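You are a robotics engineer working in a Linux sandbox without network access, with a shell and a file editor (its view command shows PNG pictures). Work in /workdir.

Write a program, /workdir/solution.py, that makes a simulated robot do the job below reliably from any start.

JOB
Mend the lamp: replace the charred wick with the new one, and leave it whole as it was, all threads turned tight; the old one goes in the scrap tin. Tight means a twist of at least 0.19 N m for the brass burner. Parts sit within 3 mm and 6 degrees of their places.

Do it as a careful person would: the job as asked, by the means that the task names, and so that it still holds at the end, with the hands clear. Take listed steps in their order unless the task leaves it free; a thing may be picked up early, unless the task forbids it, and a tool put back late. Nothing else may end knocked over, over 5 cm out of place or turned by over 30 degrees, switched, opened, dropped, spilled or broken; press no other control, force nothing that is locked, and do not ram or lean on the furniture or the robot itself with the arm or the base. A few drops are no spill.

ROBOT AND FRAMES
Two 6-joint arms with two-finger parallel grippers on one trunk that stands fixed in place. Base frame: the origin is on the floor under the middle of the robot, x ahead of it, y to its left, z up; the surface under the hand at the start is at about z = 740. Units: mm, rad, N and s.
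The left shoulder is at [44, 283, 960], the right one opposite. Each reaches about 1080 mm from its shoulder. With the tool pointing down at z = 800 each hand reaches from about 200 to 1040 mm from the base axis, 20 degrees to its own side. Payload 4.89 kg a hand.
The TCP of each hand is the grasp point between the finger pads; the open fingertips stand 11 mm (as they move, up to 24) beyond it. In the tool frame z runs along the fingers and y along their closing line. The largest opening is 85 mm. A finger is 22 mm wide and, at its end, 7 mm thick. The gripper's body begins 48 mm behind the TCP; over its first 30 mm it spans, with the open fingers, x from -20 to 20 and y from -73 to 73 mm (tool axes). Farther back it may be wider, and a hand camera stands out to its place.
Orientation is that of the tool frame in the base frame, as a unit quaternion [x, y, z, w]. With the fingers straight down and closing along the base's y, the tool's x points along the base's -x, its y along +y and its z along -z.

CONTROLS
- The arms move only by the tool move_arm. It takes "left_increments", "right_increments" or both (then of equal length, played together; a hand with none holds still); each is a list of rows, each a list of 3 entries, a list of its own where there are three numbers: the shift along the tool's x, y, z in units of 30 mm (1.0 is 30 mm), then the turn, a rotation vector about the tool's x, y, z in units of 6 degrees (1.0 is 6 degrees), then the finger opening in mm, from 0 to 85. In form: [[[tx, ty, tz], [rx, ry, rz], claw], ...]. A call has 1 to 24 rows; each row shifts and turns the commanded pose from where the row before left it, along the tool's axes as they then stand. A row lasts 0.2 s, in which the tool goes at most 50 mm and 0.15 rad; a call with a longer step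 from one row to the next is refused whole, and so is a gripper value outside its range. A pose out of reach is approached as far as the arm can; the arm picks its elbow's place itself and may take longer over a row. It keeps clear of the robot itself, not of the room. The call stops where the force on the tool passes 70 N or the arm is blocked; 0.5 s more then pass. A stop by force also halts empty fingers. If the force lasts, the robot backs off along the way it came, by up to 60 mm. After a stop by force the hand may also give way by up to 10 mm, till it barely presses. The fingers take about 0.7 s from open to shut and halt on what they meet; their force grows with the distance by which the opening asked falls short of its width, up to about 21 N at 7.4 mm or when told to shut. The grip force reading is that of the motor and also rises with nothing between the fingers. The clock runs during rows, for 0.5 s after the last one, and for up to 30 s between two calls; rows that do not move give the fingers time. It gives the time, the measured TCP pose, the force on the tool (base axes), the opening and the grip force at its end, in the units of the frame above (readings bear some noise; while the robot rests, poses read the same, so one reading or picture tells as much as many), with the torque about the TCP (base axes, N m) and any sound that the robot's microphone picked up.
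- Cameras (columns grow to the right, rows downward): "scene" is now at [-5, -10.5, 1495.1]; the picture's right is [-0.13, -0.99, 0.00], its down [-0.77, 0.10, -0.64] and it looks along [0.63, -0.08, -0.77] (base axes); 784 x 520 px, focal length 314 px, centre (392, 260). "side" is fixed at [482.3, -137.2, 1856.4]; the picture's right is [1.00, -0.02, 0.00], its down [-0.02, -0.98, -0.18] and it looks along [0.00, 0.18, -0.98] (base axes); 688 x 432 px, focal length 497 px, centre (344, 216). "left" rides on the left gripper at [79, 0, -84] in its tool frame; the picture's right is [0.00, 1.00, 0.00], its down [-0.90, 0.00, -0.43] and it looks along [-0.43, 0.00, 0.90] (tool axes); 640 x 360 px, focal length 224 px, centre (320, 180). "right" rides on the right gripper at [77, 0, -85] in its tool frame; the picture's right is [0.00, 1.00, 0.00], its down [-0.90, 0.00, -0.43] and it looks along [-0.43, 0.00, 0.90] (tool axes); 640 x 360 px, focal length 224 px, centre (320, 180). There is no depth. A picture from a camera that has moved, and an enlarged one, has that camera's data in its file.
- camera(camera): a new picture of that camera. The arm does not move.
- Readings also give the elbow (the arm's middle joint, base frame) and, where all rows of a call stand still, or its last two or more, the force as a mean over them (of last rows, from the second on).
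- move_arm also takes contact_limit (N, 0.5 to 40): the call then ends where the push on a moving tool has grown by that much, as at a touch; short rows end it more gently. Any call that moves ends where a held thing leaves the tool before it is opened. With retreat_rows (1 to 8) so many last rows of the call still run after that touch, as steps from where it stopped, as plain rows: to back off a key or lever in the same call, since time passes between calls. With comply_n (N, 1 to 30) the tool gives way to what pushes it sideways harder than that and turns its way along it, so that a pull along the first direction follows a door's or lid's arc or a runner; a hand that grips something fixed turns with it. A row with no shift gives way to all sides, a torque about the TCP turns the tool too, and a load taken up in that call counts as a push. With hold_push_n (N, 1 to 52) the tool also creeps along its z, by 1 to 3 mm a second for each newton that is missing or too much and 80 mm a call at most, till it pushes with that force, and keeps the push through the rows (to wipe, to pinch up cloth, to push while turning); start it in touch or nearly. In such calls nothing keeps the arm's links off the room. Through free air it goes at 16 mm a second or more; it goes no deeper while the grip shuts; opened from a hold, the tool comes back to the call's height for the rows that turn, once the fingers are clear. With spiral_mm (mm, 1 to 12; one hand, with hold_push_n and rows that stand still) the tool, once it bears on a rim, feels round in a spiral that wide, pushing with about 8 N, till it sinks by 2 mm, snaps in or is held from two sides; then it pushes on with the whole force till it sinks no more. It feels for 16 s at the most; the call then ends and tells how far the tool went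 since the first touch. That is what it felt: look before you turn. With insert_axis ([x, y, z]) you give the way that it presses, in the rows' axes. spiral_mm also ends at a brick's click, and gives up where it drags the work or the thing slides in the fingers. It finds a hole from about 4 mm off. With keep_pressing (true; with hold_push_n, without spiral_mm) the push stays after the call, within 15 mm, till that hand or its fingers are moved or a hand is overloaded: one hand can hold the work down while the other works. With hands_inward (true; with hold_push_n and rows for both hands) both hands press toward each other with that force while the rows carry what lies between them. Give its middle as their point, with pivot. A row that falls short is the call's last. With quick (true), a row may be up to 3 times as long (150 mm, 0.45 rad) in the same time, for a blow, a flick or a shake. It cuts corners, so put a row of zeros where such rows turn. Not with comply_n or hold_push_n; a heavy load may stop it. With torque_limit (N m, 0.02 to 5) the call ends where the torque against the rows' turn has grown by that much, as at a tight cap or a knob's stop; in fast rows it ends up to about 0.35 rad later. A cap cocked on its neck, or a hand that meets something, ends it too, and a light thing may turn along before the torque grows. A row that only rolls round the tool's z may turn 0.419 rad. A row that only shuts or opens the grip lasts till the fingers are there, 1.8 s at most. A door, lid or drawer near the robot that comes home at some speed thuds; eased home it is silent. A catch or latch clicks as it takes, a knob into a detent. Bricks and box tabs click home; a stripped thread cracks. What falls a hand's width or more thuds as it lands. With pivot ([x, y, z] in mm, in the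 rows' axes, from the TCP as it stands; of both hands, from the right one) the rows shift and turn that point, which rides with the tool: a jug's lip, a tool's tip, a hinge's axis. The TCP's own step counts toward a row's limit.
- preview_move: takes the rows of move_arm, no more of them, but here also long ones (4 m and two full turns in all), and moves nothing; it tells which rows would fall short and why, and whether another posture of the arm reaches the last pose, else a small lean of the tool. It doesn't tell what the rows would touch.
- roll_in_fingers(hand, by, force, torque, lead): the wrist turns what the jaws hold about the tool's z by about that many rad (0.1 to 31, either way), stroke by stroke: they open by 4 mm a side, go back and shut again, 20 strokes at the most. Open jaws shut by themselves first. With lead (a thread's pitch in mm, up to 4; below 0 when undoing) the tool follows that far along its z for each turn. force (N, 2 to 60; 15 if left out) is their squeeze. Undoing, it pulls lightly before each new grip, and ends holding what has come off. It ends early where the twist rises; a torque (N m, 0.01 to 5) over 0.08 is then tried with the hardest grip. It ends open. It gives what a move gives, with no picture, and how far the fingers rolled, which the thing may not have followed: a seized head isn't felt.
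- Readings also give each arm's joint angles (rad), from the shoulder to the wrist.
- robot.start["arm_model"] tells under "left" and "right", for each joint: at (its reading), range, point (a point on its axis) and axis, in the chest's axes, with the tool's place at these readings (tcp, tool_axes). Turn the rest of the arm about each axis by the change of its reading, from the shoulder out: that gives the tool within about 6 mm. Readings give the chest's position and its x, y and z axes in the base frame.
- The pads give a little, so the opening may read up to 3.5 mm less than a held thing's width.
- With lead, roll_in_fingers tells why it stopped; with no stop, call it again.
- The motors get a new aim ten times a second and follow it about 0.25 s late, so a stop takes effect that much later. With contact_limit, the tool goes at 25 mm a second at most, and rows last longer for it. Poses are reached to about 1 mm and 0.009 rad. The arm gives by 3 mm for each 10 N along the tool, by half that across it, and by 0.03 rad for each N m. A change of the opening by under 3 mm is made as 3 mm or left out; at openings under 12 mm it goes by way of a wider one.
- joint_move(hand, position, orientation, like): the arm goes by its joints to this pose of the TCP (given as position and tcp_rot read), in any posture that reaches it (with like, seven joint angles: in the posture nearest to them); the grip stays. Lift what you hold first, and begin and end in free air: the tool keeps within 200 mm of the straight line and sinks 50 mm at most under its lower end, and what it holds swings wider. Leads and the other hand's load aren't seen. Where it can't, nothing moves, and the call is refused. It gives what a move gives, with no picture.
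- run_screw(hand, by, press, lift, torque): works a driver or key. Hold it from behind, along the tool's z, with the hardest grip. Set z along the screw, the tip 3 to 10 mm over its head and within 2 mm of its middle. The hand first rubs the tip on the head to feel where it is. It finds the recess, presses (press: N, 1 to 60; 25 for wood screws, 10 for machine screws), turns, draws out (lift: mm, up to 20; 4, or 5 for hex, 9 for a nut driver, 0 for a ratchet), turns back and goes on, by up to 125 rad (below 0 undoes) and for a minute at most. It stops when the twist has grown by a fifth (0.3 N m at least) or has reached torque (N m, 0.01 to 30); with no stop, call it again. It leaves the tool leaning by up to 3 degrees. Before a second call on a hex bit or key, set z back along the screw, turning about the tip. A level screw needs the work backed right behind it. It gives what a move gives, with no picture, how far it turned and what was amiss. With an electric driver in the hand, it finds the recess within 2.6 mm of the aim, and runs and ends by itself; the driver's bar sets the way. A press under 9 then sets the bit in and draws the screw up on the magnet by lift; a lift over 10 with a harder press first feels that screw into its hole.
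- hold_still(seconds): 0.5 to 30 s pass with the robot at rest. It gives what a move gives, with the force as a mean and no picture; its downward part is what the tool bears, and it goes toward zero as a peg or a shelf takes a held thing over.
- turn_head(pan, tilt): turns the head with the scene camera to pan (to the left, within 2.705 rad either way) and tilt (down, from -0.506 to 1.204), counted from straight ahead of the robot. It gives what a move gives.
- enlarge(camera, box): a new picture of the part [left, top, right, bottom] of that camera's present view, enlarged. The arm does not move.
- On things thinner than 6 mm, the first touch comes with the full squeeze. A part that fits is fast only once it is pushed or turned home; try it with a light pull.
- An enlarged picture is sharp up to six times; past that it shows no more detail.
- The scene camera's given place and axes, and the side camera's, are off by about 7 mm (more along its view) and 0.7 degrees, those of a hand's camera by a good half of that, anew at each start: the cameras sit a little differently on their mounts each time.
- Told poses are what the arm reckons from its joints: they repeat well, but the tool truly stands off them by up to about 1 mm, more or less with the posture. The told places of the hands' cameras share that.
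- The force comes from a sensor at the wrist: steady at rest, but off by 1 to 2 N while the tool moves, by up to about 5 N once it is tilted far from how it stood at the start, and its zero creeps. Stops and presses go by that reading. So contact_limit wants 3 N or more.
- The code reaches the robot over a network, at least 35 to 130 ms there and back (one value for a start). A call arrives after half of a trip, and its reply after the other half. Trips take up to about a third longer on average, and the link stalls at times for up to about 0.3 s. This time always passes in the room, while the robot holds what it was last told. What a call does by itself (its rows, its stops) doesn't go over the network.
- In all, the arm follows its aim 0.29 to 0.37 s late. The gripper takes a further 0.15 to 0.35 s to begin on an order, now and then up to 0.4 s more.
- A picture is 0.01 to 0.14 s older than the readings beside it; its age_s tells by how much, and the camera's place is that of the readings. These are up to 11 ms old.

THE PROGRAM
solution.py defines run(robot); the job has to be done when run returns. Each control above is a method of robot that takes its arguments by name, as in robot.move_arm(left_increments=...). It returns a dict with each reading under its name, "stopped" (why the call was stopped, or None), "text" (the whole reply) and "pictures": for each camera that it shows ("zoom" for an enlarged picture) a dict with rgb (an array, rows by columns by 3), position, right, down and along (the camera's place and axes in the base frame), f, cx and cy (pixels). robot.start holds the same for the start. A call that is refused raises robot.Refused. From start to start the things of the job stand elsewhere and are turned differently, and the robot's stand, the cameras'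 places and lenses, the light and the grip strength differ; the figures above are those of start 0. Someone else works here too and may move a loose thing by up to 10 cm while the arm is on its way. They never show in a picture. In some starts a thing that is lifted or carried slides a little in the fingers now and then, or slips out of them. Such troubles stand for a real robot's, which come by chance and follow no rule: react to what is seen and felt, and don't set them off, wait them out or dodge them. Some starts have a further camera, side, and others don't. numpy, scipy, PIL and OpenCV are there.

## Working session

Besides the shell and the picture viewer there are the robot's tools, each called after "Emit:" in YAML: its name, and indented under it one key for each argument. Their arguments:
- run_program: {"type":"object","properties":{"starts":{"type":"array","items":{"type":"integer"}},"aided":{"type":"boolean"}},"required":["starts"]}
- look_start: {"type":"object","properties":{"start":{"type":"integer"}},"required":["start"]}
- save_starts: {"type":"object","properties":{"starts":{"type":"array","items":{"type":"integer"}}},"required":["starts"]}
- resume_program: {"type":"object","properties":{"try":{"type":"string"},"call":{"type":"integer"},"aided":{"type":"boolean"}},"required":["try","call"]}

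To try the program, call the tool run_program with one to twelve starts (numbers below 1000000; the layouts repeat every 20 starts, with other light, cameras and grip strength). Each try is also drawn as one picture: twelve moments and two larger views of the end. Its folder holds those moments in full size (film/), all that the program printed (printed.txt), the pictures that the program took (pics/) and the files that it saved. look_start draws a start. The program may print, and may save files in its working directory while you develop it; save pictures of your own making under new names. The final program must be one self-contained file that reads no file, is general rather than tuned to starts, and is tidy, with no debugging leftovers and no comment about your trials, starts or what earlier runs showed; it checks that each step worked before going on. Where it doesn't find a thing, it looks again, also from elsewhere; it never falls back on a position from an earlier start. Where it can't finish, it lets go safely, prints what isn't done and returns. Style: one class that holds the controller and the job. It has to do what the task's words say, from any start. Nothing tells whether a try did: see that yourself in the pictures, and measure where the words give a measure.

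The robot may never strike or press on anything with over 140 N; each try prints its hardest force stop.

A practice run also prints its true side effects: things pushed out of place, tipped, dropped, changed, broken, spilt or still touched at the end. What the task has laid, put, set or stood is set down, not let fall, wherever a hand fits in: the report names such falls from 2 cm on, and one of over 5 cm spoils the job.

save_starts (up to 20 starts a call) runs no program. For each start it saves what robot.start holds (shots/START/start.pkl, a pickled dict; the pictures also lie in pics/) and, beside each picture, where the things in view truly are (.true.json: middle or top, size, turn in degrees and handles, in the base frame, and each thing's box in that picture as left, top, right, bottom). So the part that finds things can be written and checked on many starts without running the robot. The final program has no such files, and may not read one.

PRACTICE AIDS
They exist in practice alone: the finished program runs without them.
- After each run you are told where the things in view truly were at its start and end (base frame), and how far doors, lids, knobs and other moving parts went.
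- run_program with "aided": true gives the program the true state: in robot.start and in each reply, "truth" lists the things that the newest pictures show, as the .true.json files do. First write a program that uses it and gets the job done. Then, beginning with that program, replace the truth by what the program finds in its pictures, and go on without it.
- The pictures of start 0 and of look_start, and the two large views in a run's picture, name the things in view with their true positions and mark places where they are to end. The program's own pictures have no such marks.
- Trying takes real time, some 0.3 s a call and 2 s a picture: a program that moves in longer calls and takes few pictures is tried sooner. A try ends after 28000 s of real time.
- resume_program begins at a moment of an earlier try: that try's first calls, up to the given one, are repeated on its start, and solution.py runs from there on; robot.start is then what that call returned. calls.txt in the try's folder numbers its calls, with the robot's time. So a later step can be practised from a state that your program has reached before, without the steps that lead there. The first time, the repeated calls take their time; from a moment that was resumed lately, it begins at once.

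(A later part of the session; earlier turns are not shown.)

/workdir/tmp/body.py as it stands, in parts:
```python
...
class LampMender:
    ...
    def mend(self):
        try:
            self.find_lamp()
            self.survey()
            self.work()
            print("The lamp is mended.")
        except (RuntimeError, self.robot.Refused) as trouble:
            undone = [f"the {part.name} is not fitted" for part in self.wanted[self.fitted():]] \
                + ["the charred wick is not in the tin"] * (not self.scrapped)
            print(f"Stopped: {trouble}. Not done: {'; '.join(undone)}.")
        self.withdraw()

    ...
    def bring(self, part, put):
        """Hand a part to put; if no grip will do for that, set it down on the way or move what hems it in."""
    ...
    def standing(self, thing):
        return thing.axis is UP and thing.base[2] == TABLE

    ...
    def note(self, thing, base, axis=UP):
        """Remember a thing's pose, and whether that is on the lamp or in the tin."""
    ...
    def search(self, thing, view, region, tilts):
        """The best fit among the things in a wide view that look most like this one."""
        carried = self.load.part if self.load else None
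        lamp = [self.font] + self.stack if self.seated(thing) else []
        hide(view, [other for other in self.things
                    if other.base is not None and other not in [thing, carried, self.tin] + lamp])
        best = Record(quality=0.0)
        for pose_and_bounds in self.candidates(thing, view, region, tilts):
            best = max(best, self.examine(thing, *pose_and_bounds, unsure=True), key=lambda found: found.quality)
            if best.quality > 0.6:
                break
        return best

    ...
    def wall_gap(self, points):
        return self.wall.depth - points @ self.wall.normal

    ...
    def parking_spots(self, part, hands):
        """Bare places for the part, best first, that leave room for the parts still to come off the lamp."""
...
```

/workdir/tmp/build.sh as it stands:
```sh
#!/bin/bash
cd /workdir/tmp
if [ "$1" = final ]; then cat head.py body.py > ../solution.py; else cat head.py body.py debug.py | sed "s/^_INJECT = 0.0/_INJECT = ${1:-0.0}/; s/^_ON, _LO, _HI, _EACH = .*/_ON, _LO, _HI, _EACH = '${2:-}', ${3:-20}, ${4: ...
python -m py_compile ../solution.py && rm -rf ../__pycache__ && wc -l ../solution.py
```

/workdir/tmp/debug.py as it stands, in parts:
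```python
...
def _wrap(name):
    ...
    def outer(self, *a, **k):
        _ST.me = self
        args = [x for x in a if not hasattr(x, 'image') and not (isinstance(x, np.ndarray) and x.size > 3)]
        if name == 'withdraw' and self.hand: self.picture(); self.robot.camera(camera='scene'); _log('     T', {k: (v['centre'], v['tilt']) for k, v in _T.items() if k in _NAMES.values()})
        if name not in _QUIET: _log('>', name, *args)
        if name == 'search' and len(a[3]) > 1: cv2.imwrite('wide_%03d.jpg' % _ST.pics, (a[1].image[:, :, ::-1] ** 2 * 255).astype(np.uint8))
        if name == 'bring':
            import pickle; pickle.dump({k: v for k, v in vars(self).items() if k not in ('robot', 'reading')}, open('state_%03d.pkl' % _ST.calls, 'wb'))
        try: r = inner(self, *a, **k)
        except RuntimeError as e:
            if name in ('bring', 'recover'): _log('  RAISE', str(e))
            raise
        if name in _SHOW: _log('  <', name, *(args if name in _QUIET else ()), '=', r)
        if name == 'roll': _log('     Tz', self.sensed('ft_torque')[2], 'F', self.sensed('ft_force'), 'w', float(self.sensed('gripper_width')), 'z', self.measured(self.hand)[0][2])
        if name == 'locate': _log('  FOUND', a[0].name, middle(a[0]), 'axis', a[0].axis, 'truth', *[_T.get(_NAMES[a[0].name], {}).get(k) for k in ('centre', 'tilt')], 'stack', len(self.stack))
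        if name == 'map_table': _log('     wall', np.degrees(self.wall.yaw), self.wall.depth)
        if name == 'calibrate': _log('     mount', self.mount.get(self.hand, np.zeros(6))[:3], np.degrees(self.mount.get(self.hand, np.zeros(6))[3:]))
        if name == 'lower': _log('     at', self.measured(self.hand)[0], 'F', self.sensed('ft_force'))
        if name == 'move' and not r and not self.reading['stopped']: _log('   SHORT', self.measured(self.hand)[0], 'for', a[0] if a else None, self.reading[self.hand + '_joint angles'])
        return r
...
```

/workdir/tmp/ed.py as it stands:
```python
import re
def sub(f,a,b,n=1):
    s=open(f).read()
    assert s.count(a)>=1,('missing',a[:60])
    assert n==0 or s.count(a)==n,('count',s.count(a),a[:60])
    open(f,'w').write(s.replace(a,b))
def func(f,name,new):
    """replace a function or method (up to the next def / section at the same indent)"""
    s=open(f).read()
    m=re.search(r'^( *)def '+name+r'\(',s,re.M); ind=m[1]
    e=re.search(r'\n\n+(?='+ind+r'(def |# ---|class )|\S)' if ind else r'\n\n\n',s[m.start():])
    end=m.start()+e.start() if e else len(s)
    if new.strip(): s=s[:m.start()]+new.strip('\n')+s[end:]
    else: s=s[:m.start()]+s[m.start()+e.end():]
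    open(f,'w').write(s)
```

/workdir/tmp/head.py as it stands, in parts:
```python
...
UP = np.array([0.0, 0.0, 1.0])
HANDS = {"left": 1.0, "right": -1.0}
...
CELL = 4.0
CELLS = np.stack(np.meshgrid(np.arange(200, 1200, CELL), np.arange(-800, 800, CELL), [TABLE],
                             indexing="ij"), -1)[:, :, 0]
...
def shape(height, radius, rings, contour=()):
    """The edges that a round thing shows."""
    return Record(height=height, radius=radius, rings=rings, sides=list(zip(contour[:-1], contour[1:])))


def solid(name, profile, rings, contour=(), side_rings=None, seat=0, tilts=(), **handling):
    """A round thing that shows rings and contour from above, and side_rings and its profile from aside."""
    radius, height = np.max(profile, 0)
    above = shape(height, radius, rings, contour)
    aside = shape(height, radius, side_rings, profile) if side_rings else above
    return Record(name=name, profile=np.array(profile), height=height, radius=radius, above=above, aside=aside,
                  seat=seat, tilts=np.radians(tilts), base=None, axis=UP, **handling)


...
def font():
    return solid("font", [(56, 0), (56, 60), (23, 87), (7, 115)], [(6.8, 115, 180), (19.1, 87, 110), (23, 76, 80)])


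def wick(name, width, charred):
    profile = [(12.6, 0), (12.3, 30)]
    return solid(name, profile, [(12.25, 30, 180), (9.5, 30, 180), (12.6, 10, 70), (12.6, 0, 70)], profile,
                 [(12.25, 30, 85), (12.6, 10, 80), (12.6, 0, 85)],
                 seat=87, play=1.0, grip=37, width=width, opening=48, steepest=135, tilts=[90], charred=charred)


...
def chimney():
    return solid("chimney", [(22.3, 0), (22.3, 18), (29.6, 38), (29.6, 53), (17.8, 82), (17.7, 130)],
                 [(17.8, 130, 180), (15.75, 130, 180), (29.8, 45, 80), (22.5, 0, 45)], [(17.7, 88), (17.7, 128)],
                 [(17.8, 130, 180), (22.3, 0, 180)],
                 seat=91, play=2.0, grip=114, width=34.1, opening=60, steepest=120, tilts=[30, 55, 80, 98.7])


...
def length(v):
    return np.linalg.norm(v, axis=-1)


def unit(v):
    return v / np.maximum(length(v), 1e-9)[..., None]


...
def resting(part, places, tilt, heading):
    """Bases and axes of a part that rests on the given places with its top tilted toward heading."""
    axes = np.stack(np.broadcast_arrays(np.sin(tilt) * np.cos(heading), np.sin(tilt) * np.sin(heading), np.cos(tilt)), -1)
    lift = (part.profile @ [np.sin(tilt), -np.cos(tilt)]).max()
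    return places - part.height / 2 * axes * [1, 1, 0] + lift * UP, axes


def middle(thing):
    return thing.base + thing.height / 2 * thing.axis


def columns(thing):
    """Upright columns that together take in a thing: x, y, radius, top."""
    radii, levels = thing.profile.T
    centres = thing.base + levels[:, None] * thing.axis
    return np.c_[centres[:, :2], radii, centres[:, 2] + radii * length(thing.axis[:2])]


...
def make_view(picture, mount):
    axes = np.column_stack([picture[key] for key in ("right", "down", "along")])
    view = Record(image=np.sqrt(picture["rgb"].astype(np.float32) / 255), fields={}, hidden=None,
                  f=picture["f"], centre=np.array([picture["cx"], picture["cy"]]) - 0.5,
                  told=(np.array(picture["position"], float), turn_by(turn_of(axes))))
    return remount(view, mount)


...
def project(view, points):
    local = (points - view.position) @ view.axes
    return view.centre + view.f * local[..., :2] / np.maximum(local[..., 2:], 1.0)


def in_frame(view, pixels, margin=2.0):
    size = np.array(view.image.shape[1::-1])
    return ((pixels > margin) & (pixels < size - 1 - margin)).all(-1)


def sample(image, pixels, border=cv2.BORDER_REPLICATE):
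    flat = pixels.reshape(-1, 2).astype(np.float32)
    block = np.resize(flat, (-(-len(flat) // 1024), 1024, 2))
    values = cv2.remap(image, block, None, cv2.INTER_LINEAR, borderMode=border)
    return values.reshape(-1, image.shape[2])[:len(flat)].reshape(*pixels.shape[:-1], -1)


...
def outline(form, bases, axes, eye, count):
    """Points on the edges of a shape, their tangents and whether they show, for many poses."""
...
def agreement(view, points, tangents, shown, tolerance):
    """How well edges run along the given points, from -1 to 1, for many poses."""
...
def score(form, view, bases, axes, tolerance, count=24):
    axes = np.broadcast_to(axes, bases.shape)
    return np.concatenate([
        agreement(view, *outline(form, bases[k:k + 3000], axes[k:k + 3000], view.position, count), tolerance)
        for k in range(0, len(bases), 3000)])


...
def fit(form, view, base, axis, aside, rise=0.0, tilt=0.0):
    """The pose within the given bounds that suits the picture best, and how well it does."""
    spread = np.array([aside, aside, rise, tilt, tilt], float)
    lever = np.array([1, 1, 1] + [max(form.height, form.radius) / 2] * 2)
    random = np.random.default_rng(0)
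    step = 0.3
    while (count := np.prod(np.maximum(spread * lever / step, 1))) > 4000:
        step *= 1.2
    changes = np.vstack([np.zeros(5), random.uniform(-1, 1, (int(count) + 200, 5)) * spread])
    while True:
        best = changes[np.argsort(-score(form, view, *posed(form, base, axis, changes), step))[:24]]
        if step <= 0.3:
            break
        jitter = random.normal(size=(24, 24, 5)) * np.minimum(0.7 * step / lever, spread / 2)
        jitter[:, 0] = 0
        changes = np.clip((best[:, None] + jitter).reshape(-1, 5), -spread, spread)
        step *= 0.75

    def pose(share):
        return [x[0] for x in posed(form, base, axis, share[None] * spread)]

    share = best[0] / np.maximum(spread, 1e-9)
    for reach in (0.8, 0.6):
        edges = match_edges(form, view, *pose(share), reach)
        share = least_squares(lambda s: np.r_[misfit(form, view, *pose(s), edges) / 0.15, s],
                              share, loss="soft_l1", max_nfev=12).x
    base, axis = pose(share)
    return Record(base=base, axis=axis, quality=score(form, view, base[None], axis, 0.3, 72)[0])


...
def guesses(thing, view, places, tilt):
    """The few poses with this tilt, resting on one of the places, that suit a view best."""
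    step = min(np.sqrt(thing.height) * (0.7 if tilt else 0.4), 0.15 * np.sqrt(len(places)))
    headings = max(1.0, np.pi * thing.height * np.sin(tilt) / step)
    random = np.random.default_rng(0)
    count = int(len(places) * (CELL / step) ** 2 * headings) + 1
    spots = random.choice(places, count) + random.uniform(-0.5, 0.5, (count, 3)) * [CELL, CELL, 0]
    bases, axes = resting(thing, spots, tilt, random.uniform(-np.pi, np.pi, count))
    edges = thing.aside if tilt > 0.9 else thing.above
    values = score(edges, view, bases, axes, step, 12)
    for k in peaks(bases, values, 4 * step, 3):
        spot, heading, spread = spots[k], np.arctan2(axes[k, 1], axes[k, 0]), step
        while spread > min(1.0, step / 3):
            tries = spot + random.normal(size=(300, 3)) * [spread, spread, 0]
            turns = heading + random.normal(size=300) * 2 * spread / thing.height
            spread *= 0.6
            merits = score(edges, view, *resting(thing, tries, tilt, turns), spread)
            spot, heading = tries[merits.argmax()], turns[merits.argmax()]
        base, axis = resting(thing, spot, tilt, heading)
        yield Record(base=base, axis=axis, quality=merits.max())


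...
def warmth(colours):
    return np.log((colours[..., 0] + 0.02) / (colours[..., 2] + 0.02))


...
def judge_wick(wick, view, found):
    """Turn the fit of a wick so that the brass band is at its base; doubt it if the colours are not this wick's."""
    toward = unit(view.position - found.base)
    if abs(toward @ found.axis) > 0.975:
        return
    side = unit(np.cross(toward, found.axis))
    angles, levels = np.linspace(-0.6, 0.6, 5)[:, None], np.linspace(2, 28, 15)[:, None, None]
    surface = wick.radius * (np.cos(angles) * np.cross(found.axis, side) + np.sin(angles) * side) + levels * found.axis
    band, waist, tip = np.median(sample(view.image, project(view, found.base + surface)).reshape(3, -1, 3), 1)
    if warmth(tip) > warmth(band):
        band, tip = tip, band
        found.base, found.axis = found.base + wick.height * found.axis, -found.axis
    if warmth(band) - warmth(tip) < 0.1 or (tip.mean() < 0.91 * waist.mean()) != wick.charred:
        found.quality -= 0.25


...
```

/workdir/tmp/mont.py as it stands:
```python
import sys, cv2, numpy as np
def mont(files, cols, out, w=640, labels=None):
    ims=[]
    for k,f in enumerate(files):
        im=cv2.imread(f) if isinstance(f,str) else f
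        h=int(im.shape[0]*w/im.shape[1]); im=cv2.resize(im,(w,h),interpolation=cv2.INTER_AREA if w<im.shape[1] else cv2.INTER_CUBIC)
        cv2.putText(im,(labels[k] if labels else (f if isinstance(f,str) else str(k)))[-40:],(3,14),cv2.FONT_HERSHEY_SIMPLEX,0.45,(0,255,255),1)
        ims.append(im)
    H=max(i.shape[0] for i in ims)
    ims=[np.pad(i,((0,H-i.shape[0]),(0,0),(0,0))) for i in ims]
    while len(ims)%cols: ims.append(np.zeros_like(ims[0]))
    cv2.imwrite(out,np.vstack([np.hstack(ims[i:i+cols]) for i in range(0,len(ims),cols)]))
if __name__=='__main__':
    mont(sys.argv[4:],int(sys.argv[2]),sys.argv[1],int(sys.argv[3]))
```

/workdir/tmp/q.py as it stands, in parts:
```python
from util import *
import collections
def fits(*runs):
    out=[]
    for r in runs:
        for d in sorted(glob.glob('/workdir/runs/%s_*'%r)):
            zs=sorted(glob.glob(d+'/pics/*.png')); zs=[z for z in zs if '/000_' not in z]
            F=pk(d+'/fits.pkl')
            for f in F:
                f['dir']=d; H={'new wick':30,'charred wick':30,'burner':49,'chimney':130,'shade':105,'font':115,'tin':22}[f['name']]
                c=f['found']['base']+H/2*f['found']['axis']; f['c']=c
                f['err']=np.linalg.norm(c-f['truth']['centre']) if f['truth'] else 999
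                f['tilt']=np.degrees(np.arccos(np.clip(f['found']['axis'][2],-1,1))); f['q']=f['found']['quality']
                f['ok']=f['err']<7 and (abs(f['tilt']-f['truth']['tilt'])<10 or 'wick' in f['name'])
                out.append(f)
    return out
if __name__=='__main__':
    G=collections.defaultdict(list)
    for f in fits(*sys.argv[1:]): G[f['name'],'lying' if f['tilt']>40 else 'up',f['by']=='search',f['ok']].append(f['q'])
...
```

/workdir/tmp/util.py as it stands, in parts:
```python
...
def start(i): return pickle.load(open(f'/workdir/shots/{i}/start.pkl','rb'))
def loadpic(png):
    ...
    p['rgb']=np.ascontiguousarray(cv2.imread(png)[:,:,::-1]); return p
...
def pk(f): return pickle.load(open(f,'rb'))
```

View /workdir/tmp/m.png

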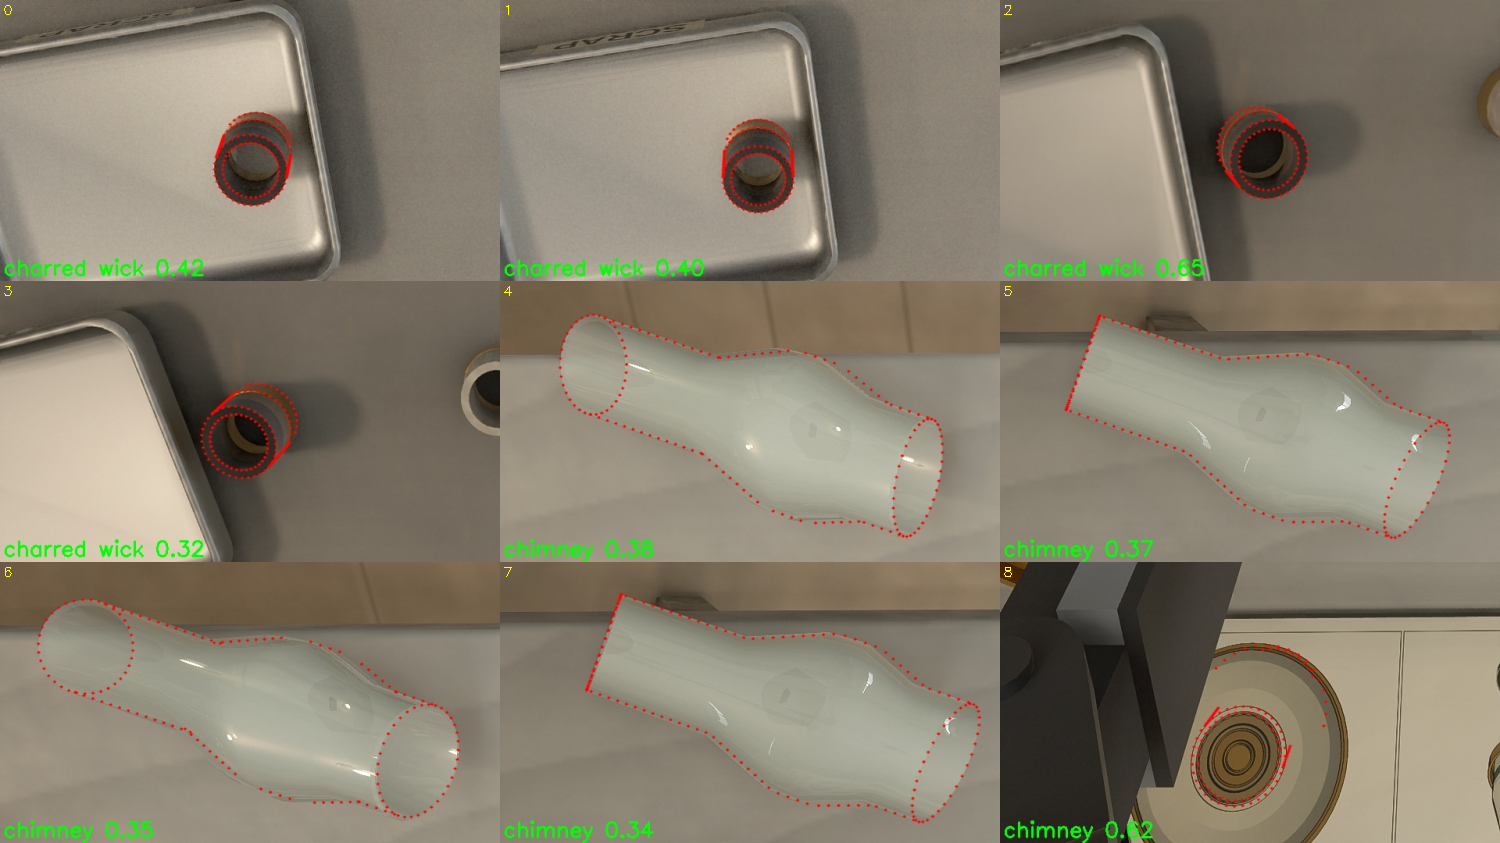

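```bash
cd /workdir/tmp; cat > t13.py <<'EOF'
from q import *
from head import *
import collections,os
def getview(f):
    z=f['dir']+'/pics/%03d_zoom.png'%f['call']
    if not os.path.exists(z): return None
    v=make_view(loadpic(z),np.zeros(6)); v.position,v.axes=f['position'],f['axes']; v.file=z; return v
if __name__=='__main__':
    G=collections.defaultdict(list)
    for f in fits('017','018','019'):
        if 'wick' not in f['name'] or f['held'] or f['by'] in('let_go',): continue
        if f['q']<0.3: continue
        v=getview(f)
        if v is None: continue
        b,a=f['found']['base'],f['found']['axis']
        toward=unit(v.position-b); side=unit(np.cross(toward,a)); out=np.cross(a,side)
        def col(l0,l1,r=12.5):
            P=np.array([b+r*(np.cos(t)*out+np.sin(t)*side)+l*a for l in np.linspace(l0,l1,5) for t in (-.6,-.3,0,.3,.6)])
            return np.median(sample(v.image,project(v,P)),0)
        c=[col(2,8),col(12,18),col(22,28)]
        if warmth(c[2])>warmth(c[0]): c=c[::-1]
        L=[np.log(x.mean()) for x in c]; bg=np.log(np.median(v.image))
        ang=np.degrees(np.arccos(abs(toward@a)))
        G[f['name'] if f['ok'] else 'junk',0 if ang<13 else 13 if ang<25 else 25 if ang<45 else 45].append([warmth(c[0])-warmth(c[2]),L[2]-L[1],L[2]-L[0],L[2]-bg,np.exp(L[2])])
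    for k in sorted(G): print(k,len(G[k]),*[np.round(np.percentile(x,[0,50,100]),2) for x in np.array(G[k]).T])
EOF
python t13.py
```

```text
('charred wick', 0) 1 [0.01 0.01 0.01] [0.01 0.01 0.01] [0. 0. 0.] [-0.36 -0.36 -0.36] [0.39 0.39 0.39]
('charred wick', 13) 13 [0.   0.01 0.28] [-0.01  0.01  0.15] [-0.27  0.    0.32] [-0.51 -0.01  0.33] [0.38 0.56 0.71]
('charred wick', 25) 13 [0.  0.  0.9] [-0.2   0.    0.24] [-0.18  0.    0.94] [-0.54 -0.02  0.16] [0.35 0.58 0.71]
('charred wick', 45) 1 [0.01 0.01 0.01] [0. 0. 0.] [-0. -0. -0.] [0.06 0.06 0.06] [0.59 0.59 0.59]
('junk', 0) 9 [0. 0. 0.] [0. 0. 0.] [0. 0. 0.] [-0.15  0.    0.19] [0.44 0.57 0.61]
('junk', 13) 2 [0. 0. 0.] [0.   0.01 0.01] [0.   0.01 0.01] [-1.06 -0.52  0.02] [0.21 0.4  0.6 ]
('junk', 25) 9 [0.   0.   0.03] [-0.3   0.    0.01] [-0.38  0.    0.01] [-0.57 -0.03  0.33] [0.33 0.58 0.75]
('junk', 45) 4 [0.   0.06 0.16] [-0.02 -0.    0.02] [-0.06 -0.01  0.08] [-0.07  0.06  0.1 ] [0.48 0.58 0.67]
('new wick', 0) 3 [0.   0.   0.01] [-0. -0. -0.] [-0.  0.  0.] [0.15 0.15 0.15] [0.76 0.76 0.78]
('new wick', 13) 11 [0.   0.   0.32] [-0.01 -0.    0.01] [-0.02  0.    0.14] [-0.31  0.09  0.21] [0.44 0.67 0.9 ]
('new wick', 25) 19 [0.   0.   0.85] [-0.33  0.    0.23] [-0.37  0.    0.73] [-0.86 -0.09  0.29] [0.24 0.63 0.88]
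```

```bash
cd /workdir/tmp; cat > t17.py <<'EOF'
from t13 import *
ch=chimney(); R=[]; ims=[]
for f in fits('019'):
    if f['name']!='chimney' or f['tilt']<80 or not f['ok']: continue
    v=getview(f)
    if v is None: continue
    b,a=f['found']['base'],f['found']['axis']; print(v.file[-22:],round(f['q'],2))
    toward=unit(v.position-b-65*a); side=unit(np.cross(toward,a))
    L,S=np.meshgrid(np.arange(-8,138,0.2),np.arange(-38,38,0.2))
    im=sample(v.image,project(v,b+L[...,None]*a+S[...,None]*side)); im=np.clip((im-0.55)*3.2,0,1)
    im=(im[...,::-1]*255).astype(np.uint8).copy()
    for r,l in ch.profile:
        for s in(1,-1): cv2.circle(im,(int((l+8)*5),int((38+s*r)*5)),2,(0,0,255),-1)
    ims.append(im)
mont(ims[:4],2,'m.png',730)
EOF
python t17.py
```

```text
rt32/pics/057_zoom.png 0.38
rt32/pics/059_zoom.png 0.37
rt32/pics/067_zoom.png 0.34
```

View /workdir/tmp/m.png

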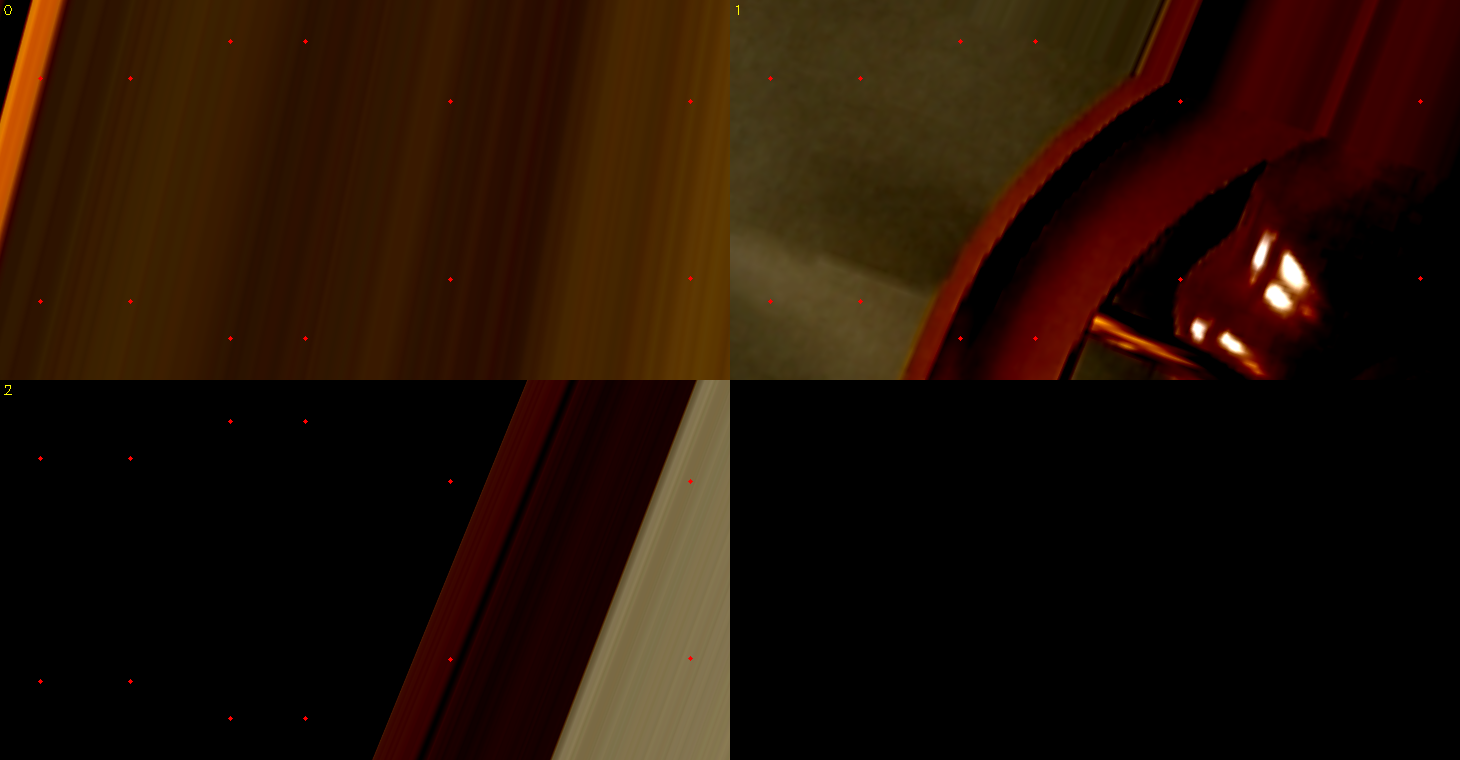

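```bash
cd /workdir/tmp; python - <<'EOF'
from ed import *
sub('t13.py',"""    z=f['dir']+'/pics/%03d_zoom.png'%f['call']
    if not os.path.exists(z): return None
""","""    z=[z for z in sorted(glob.glob(f['dir']+'/pics/*.png')) if '/000_' not in z][f['pic']-1]
""")
sub('t13.py',"v.position,v.axes=f['position'],f['axes']; v.file=z;","v.position,v.axes=f['position'],f['axes']; v.file=z; assert length(v.told[0]-v.position)<15;")
EOF
python t13.py; python t17.py
```

```text
('charred wick', 0) 3 [0.13 0.13 0.19] [0.02 0.04 0.06] [-0.26 -0.21 -0.05] [-0.54 -0.46 -0.35] [0.35 0.35 0.39]
('charred wick', 13) 52 [0.19 0.36 1.13] [-0.13 -0.06  0.11] [-0.27 -0.07  0.66] [-0.57 -0.38 -0.27] [0.34 0.39 0.46]
('charred wick', 25) 55 [0.39 0.94 1.15] [-0.38 -0.18  0.06] [-0.47  0.21  0.49] [-0.7  -0.37 -0.1 ] [0.28 0.37 0.49]
('charred wick', 45) 10 [0.32 0.44 0.74] [-0.52 -0.35 -0.23] [-0.65 -0.26 -0.16] [-0.71 -0.58 -0.23] [0.28 0.33 0.39]
('junk', 0) 17 [0.   0.07 0.71] [-0.07  0.01  0.22] [-0.38  0.    0.27] [-0.5  -0.29 -0.12] [0.32 0.42 0.49]
('junk', 13) 5 [0.   0.07 0.28] [-0.05  0.03  0.06] [-0.06  0.03  0.21] [-0.35 -0.25 -0.06] [0.39 0.46 0.66]
('junk', 25) 23 [0.   0.01 0.66] [-0.43  0.    0.31] [-0.58  0.    0.51] [-0.51 -0.06  0.25] [0.3  0.58 0.79]
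('junk', 45) 15 [0.   0.03 0.89] [-0.49  0.    0.35] [-0.66  0.02  0.91] [-0.28  0.    0.44] [0.41 0.54 0.82]
('new wick', 0) 4 [0.12 0.16 0.21] [-0.    0.03  0.04] [0.29 0.35 0.45] [-0.03  0.01  0.05] [0.58 0.66 0.68]
('new wick', 13) 25 [0.2  0.28 0.93] [0.02 0.05 0.07] [0.21 0.29 0.93] [-0.19 -0.07  0.03] [0.49 0.61 0.71]
('new wick', 25) 40 [0.34 0.42 0.53] [0.   0.04 0.07] [0.15 0.27 0.45] [-0.16 -0.03  0.07] [0.49 0.57 0.68]
('new wick', 45) 1 [0.81 0.81 0.81] [0.02 0.02 0.02] [0.56 0.56 0.56] [-0.14 -0.14 -0.14] [0.56 0.56 0.56]
rt32/pics/071_zoom.png 0.38
rt32/pics/073_zoom.png 0.37
rt32/pics/083_zoom.png 0.34
rt32/pics/108_zoom.png 0.39
```

View /workdir/tmp/m.png

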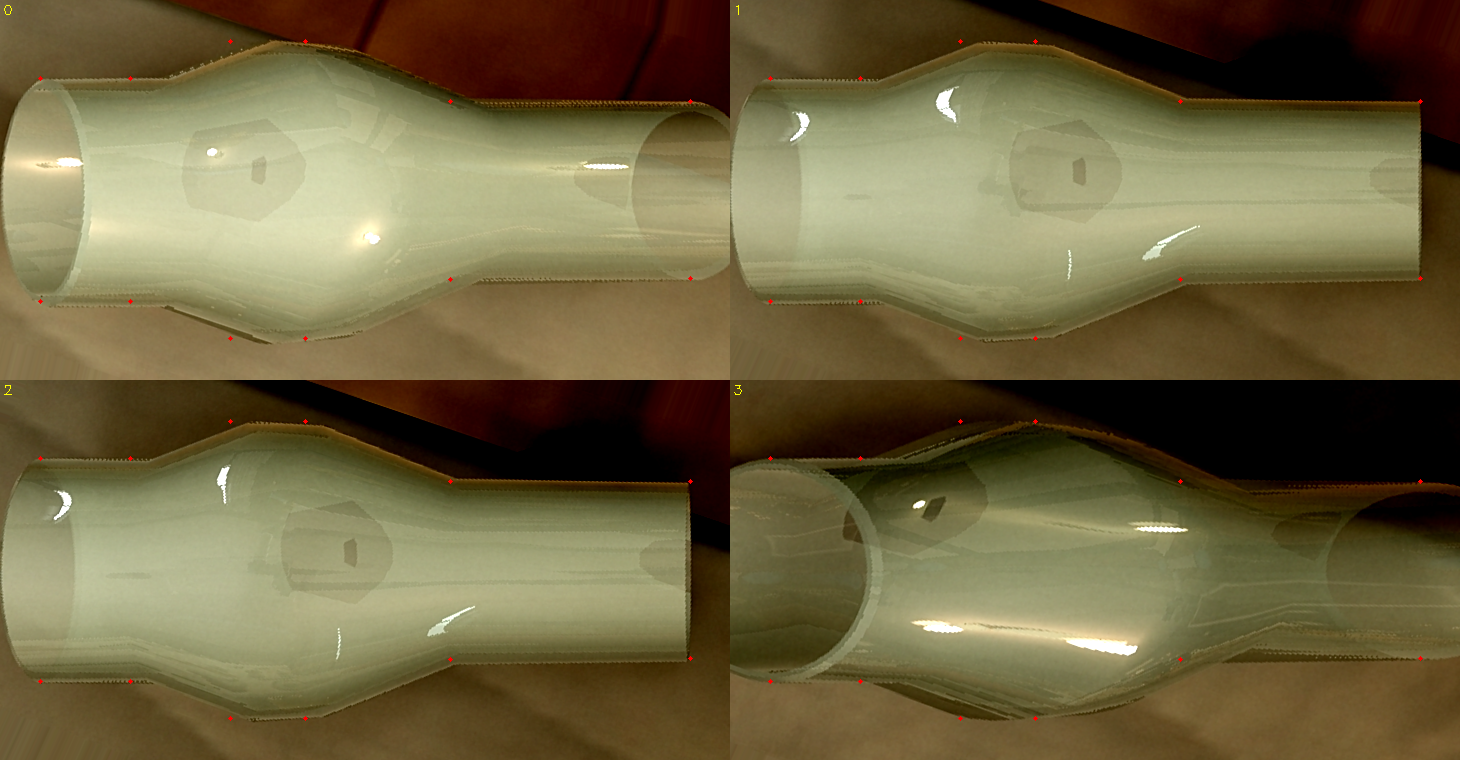

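```bash
cd /workdir/tmp; sed -i 's/L\[2\]-L\[1\],L\[2\]-L\[0\],L\[2\]-bg,np.exp(L\[2\])\]/2*L[2]-L[1]-bg]/' t13.py; python t13.py | grep -v junk; cat > t18.py <<'EOF'
from t13 import *
D=[]
for f in fits('019'):
    if f['name']=='chimney' and f['tilt']>80 and f['ok']: D.append((getview(f),f['found']['base'],f['found']['axis']))
p=loadpic
def form(x,rings=None):
    prof=[(x[0],0),(x[1],x[2]),(x[3],x[4]),(x[5],x[6]),(x[7],x[8]),(x[9],130)]
    return shape(130,29.6,rings or [(17.8,130,180),(x[0],0,180)],prof)
x=np.array([22.3,22.2,22,29.6,42,29.2,56.5,17.8,82,17.7])
for it in range(2):
    R=[fit(form(x),v,b,a,3,3,0.05) for v,b,a in D]; print([round(r.quality,2) for r in R])
    D=[(v,r.base,r.axis) for (v,_,_),r in zip(D,R)]
    tot=lambda x:sum(score(form(x),v,b[None],a,0.3,72)[0] for v,b,a in D)
    for rep in range(3):
        for k in range(10):
            st=0.5 if k in(2,4,6,8) else 0.1
            c=[x+np.eye(10)[k]*st*j for j in(-2,-1,0,1,2)]; x=max(c,key=tot)
    print(x.round(1))
for v,b,a in D:
    P,T,S=outline(form(x),b[None],a[None],v.position,72)
    ag=lambda s:round(float(agreement(v,P[:,s],T[:,s],S[:,s],0.3)[0]),2)
    print('top near/far',ag(slice(18,54)),ag(np.r_[0:18,54:72]),'bottom',ag(slice(90,126)),ag(np.r_[72:90,126:144]),'sides',ag(slice(144,None)),P.shape)
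EOF
python t18.py
```

```text
('charred wick', 0) 3 [0.13 0.13 0.19] [-0.5  -0.4  -0.33]
('charred wick', 13) 52 [0.19 0.36 1.13] [-0.58 -0.45 -0.35]
('charred wick', 25) 55 [0.39 0.94 1.15] [-0.91 -0.56 -0.42]
('charred wick', 45) 10 [0.32 0.44 0.74] [-1.23 -0.93 -0.46]
('new wick', 0) 4 [0.12 0.16 0.21] [-0.04  0.05  0.09]
('new wick', 13) 25 [0.2  0.28 0.93] [-0.14 -0.    0.07]
('new wick', 25) 40 [0.34 0.42 0.53] [-0.11 -0.    0.11]
('new wick', 45) 1 [0.81 0.81 0.81] [-0.13 -0.13 -0.13]
[np.float64(0.41), np.float64(0.42), np.float64(0.4), np.float64(0.43)]
[22.3 22.3 23.5 29.5 42.  29.  57.  18.4 84.  17.8]
[np.float64(0.44), np.float64(0.48), np.float64(0.45), np.float64(0.5)]
[22.2 22.4 23.5 29.7 43.  29.2 56.5 18.6 83.5 17.8]
top near/far 0.74 0.1 bottom 0.33 0.55 sides 0.41 (1, 302, 3)
top near/far 0.62 0.69 bottom 0.43 0.07 sides 0.53 (1, 302, 3)
top near/far 0.53 0.56 bottom 0.44 0.09 sides 0.51 (1, 302, 3)
top near/far 0.7 0.13 bottom 0.35 0.54 sides 0.51 (1, 302, 3)
```

```bash
cd /workdir/tmp; cat > e1.py <<'EOF'
from ed import *
func('head.py','shape','''
def shape(height, radius, rings, contour=(), clarity=1.0):
    """The edges that a round thing shows, and how clearly."""
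    return Record(height=height, radius=radius, rings=rings, sides=list(zip(contour[:-1], contour[1:])), clarity=clarity)
''')
sub('head.py','side_rings=None, seat=0,','side_rings=None, side_clarity=1.0, seat=0,')
sub('head.py','shape(height, radius, side_rings, profile) if','shape(height, radius, side_rings, profile, side_clarity) if')
sub('head.py','[(22.3, 0), (22.3, 18), (29.6, 38), (29.6, 53), (17.8, 82), (17.7, 130)]','[(22.2, 0), (22.3, 23), (29.6, 42.5), (29.2, 56.5), (18.2, 83), (17.7, 130)]')
sub('head.py','[(17.8, 130, 180), (22.3, 0, 180)],\n','[(17.8, 130, 180), (22.2, 0, 180)], side_clarity=0.72,\n')
sub('head.py','axis, 0.3, 72)[0])','axis, 0.3, 72)[0] / form.clarity)')
sub('head.py','quality=merits.max())','quality=merits.max() / edges.clarity)')
sub('head.py','''    if warmth(band) - warmth(tip) < 0.1 or (tip.mean() < 0.91 * waist.mean()) != wick.charred:
''','''    sooty = tip.mean() ** 2 < 0.79 * waist.mean() * np.median(view.image)
    if warmth(band) - warmth(tip) < 0.1 or sooty != wick.charred:
''')
func('head.py','hide','''
def hide(view, things, ground):
    """Leave out of account the edges of these things, and all that is not seen against the ground's points."""
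    mask = np.ones(view.image.shape[:2], np.uint8)
    pixels = project(view, ground)
    cv2.fillConvexPoly(mask, cv2.convexHull(pixels[in_frame(view, pixels, -50)].astype(np.int32)), 0)
    for thing in things:
        rings = shape(thing.height, thing.radius, [(radius + 3, level, 180) for radius, level in thing.profile])
        pixels = project(view, outline(rings, thing.base[None], thing.axis[None], view.position, 24)[0][0])
        cv2.fillConvexPoly(mask, cv2.convexHull(np.clip(pixels, -1e4, 1e4).astype(np.int32)), 1)
    view.hidden, view.fields = mask > 0, {}
''')
sub('body.py','''        hide(view, [other for other in self.things
                    if other.base is not None and other not in [thing, carried, self.tin] + lamp])
''','''        others = [other for other in self.things if other.base is not None and other not in [thing, carried, self.tin] + lamp]
        hide(view, others, CELLS[self.wall_gap(CELLS) > (-400 if lamp else -15)])
''')
sub('body.py','''        except (RuntimeError, self.robot.Refused) as trouble:
            undone''','''        except Exception as trouble:
            undone''')
EOF
python e1.py; python - <<'EOF'
import sys; sys.path.insert(0,'/workdir/tmp')
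from head import *
c=chimney(); b,a=resting(c,np.array([0,0,740.]),np.radians(98.7),0.); print(b+65*a, c.profile@[np.sin(np.radians(98.7)),-np.cos(np.radians(98.7))])
EOF
grep -n "glass chimney" ../runs/019_start32/log.txt | tail -1 | cut -c1-300; sed -i 's/except Exception:\n        _tb/XX/' debug.py; ./build.sh 0.9 chimney,wick 170 400 1
```

```text
[  0.           0.         767.57830452] [21.94456429 25.52241254 35.68800391 37.41025784 30.54523682 37.16024843]
68: 210.0 c95      T {'oil lamp font': ([752.0, 157.0, 797.0], 0), 'wick': ([670.0, 278.0, 755.0], 0), 'glass chimney': ([574.0, 288.0, 766.0], 98), 'milk glass shade': ([808.0, 392.0, 792.0], 0), 'brass burner': ([752.0, 157.0, 842.0], 0), 'scrap tin': ([752.0, -188.0, 751.0], 0), 'charred wick': (
1361 ../solution.py
```

```bash
cd /workdir/tmp; python - <<'EOF'
from ed import *
sub('debug.py',"""            raise
        if name in _SHOW""","""            raise
        except Exception:
            if name in ('bring', 'recover', 'survey'): _tb.print_exc(file=_LOG)
            raise
        if name in _SHOW""")
EOF
cat > t19.py <<'EOF'
# Monte Carlo of the planner for fallen parts
from util import *
import time,copy,collections
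exec(open('head.py').read()+open('body.py').read())
class Sim(LampMender):
    def pick(s,part,hand,yaw,lean):
        s.hand=hand; s.mount.setdefault(hand,np.zeros(6)); s.trace.append('%s:%s%d/%d'%(part.name[:2],hand[0],np.degrees(yaw),np.degrees(lean)))
        s.stack=[p for p in s.stack if p is not part]
    def set_aside(s,goal): s.note(s.moving,*goal); s.trace[-1]+='U' if goal[1] is UP else 'L'
    put_in_tin=put_on_lamp=set_aside
def load(f):
    i=int(f.split('start')[1].split('/')[0])
    m=Sim(Record(start=start(i%20),Refused=Exception)); d=pk(f); fresh={t.name:t for t in m.things}
    for t in d['things']:
        n=fresh[t.name]; n.base=t.base; n.axis=UP if t.axis[2]==1 else t.axis
        if t.name=='tin': n.yaw=t.yaw
    for k in('bare','top','littered','wall','clutter','hand','mount','tight','scrapped'): setattr(m,k,d[k])
    m.stack=[fresh[t.name] for t in d['stack']]; m.trace=[]; return m
def trial(f,name,rng,tilt=None):
    m=load(f); part=getattr(m,name)
    goal=m.tin.base if name=='old_wick' else part.base if part not in m.stack else m.parking_spots(part,HANDS)[0]
    if part in m.stack: m.stack.remove(part)
    for _ in range(500):
        u=rng.uniform(); p=m.font.base*(1-u)+goal*u+np.r_[rng.normal(size=2)*60,0]
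        part.base,part.axis=resting(part,p,tilt or part.tilts[-1],rng.uniform(-np.pi,np.pi))
        C=columns(part); ij=((middle(part)-CELLS[0,0])/CELL).round().astype(int)
        oth=np.vstack([columns(t)[:2] for t in m.things if t is not part and t not in m.stack]+[m.clutter])
        if m.top[ij[0],ij[1]] and (m.wall_gap(np.c_[C[:,:2],0*C[:,0]])>C[:,2]).all() and (length(C[:,None,:2]-oth[:,:2])-C[:,2:3]-oth[:,2]).min()>-5: break
    info='%s wall%d font%d h%d'%(middle(part)[:2].round(),m.wall_gap(middle(part)),length((middle(part)-m.font.base)[:2]),np.degrees(np.arctan2(part.axis[1],part.axis[0])-m.wall.yaw))
    m0=copy.deepcopy((part.base,part.axis))
    for n in range(6):
        if m.standing(part) or (name=='old_wick' and m.scrapped): return n,m.trace,info
        try: m.moving=part; m.bring(part,m.put_in_tin if name=='old_wick' else m.set_aside)
        except RuntimeError as e: return -1,m.trace,info
    return -2,m.trace,info
if __name__=='__main__':
    name=sys.argv[1]; N=int(sys.argv[2]); C=collections.Counter(); t0=time.time()
    want={'shade':4,'chimney':3,'old_wick':1,'new_wick':0}[name]
    for d in sorted(glob.glob('/workdir/runs/019_*')+glob.glob('/workdir/runs/020_*')):
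        fs=[f for f in sorted(glob.glob(d+'/state_*.pkl')) if len(pk(f)['stack'])==want and (name!='new_wick' or pk(f)['scrapped'])]
        if not fs: continue
        for k in range(N):
            n,tr,info=trial(fs[0],name,np.random.default_rng([k,int(d.split('start')[1])])); C[n]+=1
            if n<0 or n>2 or len(sys.argv)>3: print(d[-7:],k,n,info,*tr)
    print(name,dict(C),round(time.time()-t0))
EOF
timeout 550 python t19.py chimney 8 v
```

```text
start26 0 -2 [452. -62.] wall343 font169 h-108 ch:l-108/97L ch:l0/90L ch:l0/90L ch:l0/90L ch:l0/90L ch:l0/90L
start26 1 -2 [471. 117.] wall325 font123 h-71 ch:l-71/112L ch:l0/90L ch:l0/90L ch:l0/90L ch:l0/90L ch:l0/90L
start26 2 -2 [470.  80.] wall326 font109 h26 ch:l26/119L ch:l0/90L ch:l0/90L ch:l0/90L ch:l0/90L ch:l0/90L
start26 3 -2 [437.  66.] wall359 font140 h-96 ch:l-96/90L ch:l0/90L ch:l0/90L ch:l0/90L ch:l0/90L ch:l0/90L
start26 4 -2 [464.  63.] wall331 font112 h-57 ch:l-57/119L ch:l0/90L ch:l0/90L ch:l0/90L ch:l0/90L ch:l0/90L
start26 5 -2 [449. 100.] wall347 font135 h-60 ch:l-60/112L ch:l0/90L ch:l0/90L ch:l0/90L ch:l0/90L ch:l0/90L
start26 6 -1 [483.  69.] wall312 font94 h57
start26 7 -2 [435.  33.] wall360 font142 h123 ch:l123/97L ch:l0/90L ch:l0/90L ch:l0/90L ch:l0/90L ch:l0/90L
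start30 0 -2 [613. 100.] wall267 font135 h94 ch:l94/112L ch:r0/90L ch:r0/90L ch:r0/90L ch:r0/90L ch:r0/90L
start30 1 -2 [553. 154.] wall326 font166 h-71 ch:l-71/112L ch:r0/90L ch:r0/90L ch:r0/90L ch:r0/90L ch:r0/90L
start30 2 -2 [548. 208.] wall331 font168 h-169 ch:l10/-112L ch:r0/90L ch:r0/90L ch:r0/90L ch:r0/90L ch:r0/90L
start30 3 -2 [558. 167.] wall321 font158 h155 ch:l-24/-112L ch:r0/90L ch:r0/90L ch:r0/90L ch:r0/90L ch:r0/90L
start30 4 -2 [587. 180.] wall292 font129 h-139 ch:l40/-112L ch:r0/90L ch:r0/90L ch:r0/90L ch:r0/90L ch:r0/90L
start30 5 -2 [560. 139.] wall320 font164 h-96 ch:l-96/112L ch:r0/90L ch:r0/90L ch:r0/90L ch:r0/90L ch:r0/90L
start30 6 -2 [814. 143.] wall65 font108 h-109 ch:r-109/82L ch:r0/90L ch:r0/90L ch:r0/90L ch:r0/90L ch:r0/90L
start30 7 -2 [606.  53.] wall273 font174 h-151 ch:l-151/112L ch:r0/90L ch:r0/90L ch:r0/90L ch:r0/90L ch:r0/90L
start32 0 -2 [687.  73.] wall253 font105 h164 ch:r164/90L ch:r0/90L ch:r0/90L ch:r0/90L ch:r0/90L ch:r0/90L
start32 1 -2 [634. 209.] wall305 font127 h130 ch:l-49/-112L ch:r0/90L ch:r0/90L ch:r0/90L ch:r0/90L ch:r0/90L
start32 2 -2 [635. 117.] wall304 font122 h112 ch:r112/82L ch:r0/90L ch:r0/90L ch:r0/90L ch:r0/90L ch:r0/90L
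start32 3 -2 [722. 310.] wall218 font155 h-33 ch:l-33/112L ch:r0/90L ch:r0/90L ch:r0/90L ch:r0/90L ch:r0/90L
start32 4 -2 [563. 159.] wall377 font188 h-62 ch:l-62/112L ch:r0/90L ch:r0/90L ch:r0/90L ch:r0/90L ch:r0/90L
start32 5 -2 [641.  96.] wall298 font125 h-33 ch:l-33/119L ch:r0/90L ch:r0/90L ch:r0/90L ch:r0/90L ch:r0/90L
start32 6 -2 [591. 139.] wall349 font161 h-156 ch:l23/-112L ch:r0/90L ch:r0/90L ch:r0/90L ch:r0/90L ch:r0/90L
start32 7 -2 [627. 121.] wall313 font129 h-30 ch:l-30/119L ch:r0/90L ch:r0/90L ch:r0/90L ch:r0/90L ch:r0/90L
start33 0 1 [658. 289.] wall273 font235 h149 ch:l-30/-59U
start33 1 -2 [659. 206.] wall273 font156 h-13 ch:r-13/105L ch:r0/90L ch:r0/90L ch:r0/90L ch:r0/90L ch:r0/90L
start33 2 1 [664. 139.] wall268 font95 h-162 ch:l17/-59U
start33 3 -2 [622. 271.] wall309 font230 h170 ch:r170/90L ch:r0/90L ch:r0/90L ch:r0/90L ch:r0/90L ch:r0/90L
start33 4 1 [650. 201.] wall282 font156 h-141 ch:l38/-59U
start33 5 -2 [585. 178.] wall346 font176 h-42 ch:r-42/97L ch:r0/90L ch:r0/90L ch:r0/90L ch:r0/90L ch:r0/90L
start33 6 1 [624. 163.] wall308 font138 h-134 ch:l45/-59U
start33 7 1 [618. 227.] wall313 font193 h-146 ch:l33/-59U
start34 0 -2 [630.  35.] wall269 font162 h138 ch:l-41/-97L ch:l0/97L ch:l0/97L ch:l0/97L ch:l0/97L ch:l0/97L
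start34 1 -2 [647.  52.] wall253 font146 h-81 ch:l-81/97L ch:l0/97L ch:l0/97L ch:l0/97L ch:l0/97L ch:l0/97L
start34 2 -2 [ 592. -192.] wall307 font390 h-96 ch:l-96/97L ch:l0/97L ch:l0/97L ch:l0/97L ch:l0/97L ch:l0/97L
start34 3 -2 [ 526. -115.] wall373 font326 h-91 ch:l-91/97L ch:l0/97L ch:l0/97L ch:l0/97L ch:l0/97L ch:l0/97L
start34 4 -2 [599.  26.] wall300 font172 h106 ch:l106/97L ch:l0/97L ch:l0/97L ch:l0/97L ch:l0/97L ch:l0/97L
start34 5 -2 [590.  28.] wall310 font172 h-75 ch:l-75/97L ch:l0/97L ch:l0/97L ch:l0/97L ch:l0/97L ch:l0/97L
start34 6 -2 [ 555. -164.] wall345 font368 h174 ch:l174/97L ch:l0/97L ch:l0/97L ch:l0/97L ch:l0/97L ch:l0/97L
start34 7 -2 [662.  44.] wall238 font157 h74 ch:l74/97L ch:l0/97L ch:l0/97L ch:l0/97L ch:l0/97L ch:l0/97L
start35 0 -2 [717.  -6.] wall166 font152 h-111 ch:l-111/97L ch:l0/105L ch:l0/105L ch:l0/105L ch:l0/105L ch:l0/105L
start35 1 -2 [622. 125.] wall262 font140 h46 ch:l46/105L ch:l0/105L ch:l0/105L ch:l0/105L ch:l0/105L ch:l0/105L
start35 2 -2 [633.  49.] wall251 font157 h97 ch:l97/105L ch:l0/105L ch:l0/105L ch:l0/105L ch:l0/105L ch:l0/105L
start35 3 -2 [592. 156.] wall291 font169 h58 ch:l58/105L ch:l0/105L ch:l0/105L ch:l0/105L ch:l0/105L ch:l0/105L
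start35 4 -2 [527. 159.] wall356 font234 h118 ch:l118/105L ch:l0/105L ch:l0/105L ch:l0/105L ch:l0/105L ch:l0/105L
start35 5 -2 [573. 128.] wall310 font188 h111 ch:l111/105L ch:l0/105L ch:l0/105L ch:l0/105L ch:l0/105L ch:l0/105L
start35 6 -2 [539. 177.] wall345 font225 h44 ch:l44/105L ch:l0/105L ch:l0/105L ch:l0/105L ch:l0/105L ch:l0/105L
start35 7 -1 [653.  93.] wall230 font117 h85
chimney {-2: 41, -1: 2, 1: 5} 36
```

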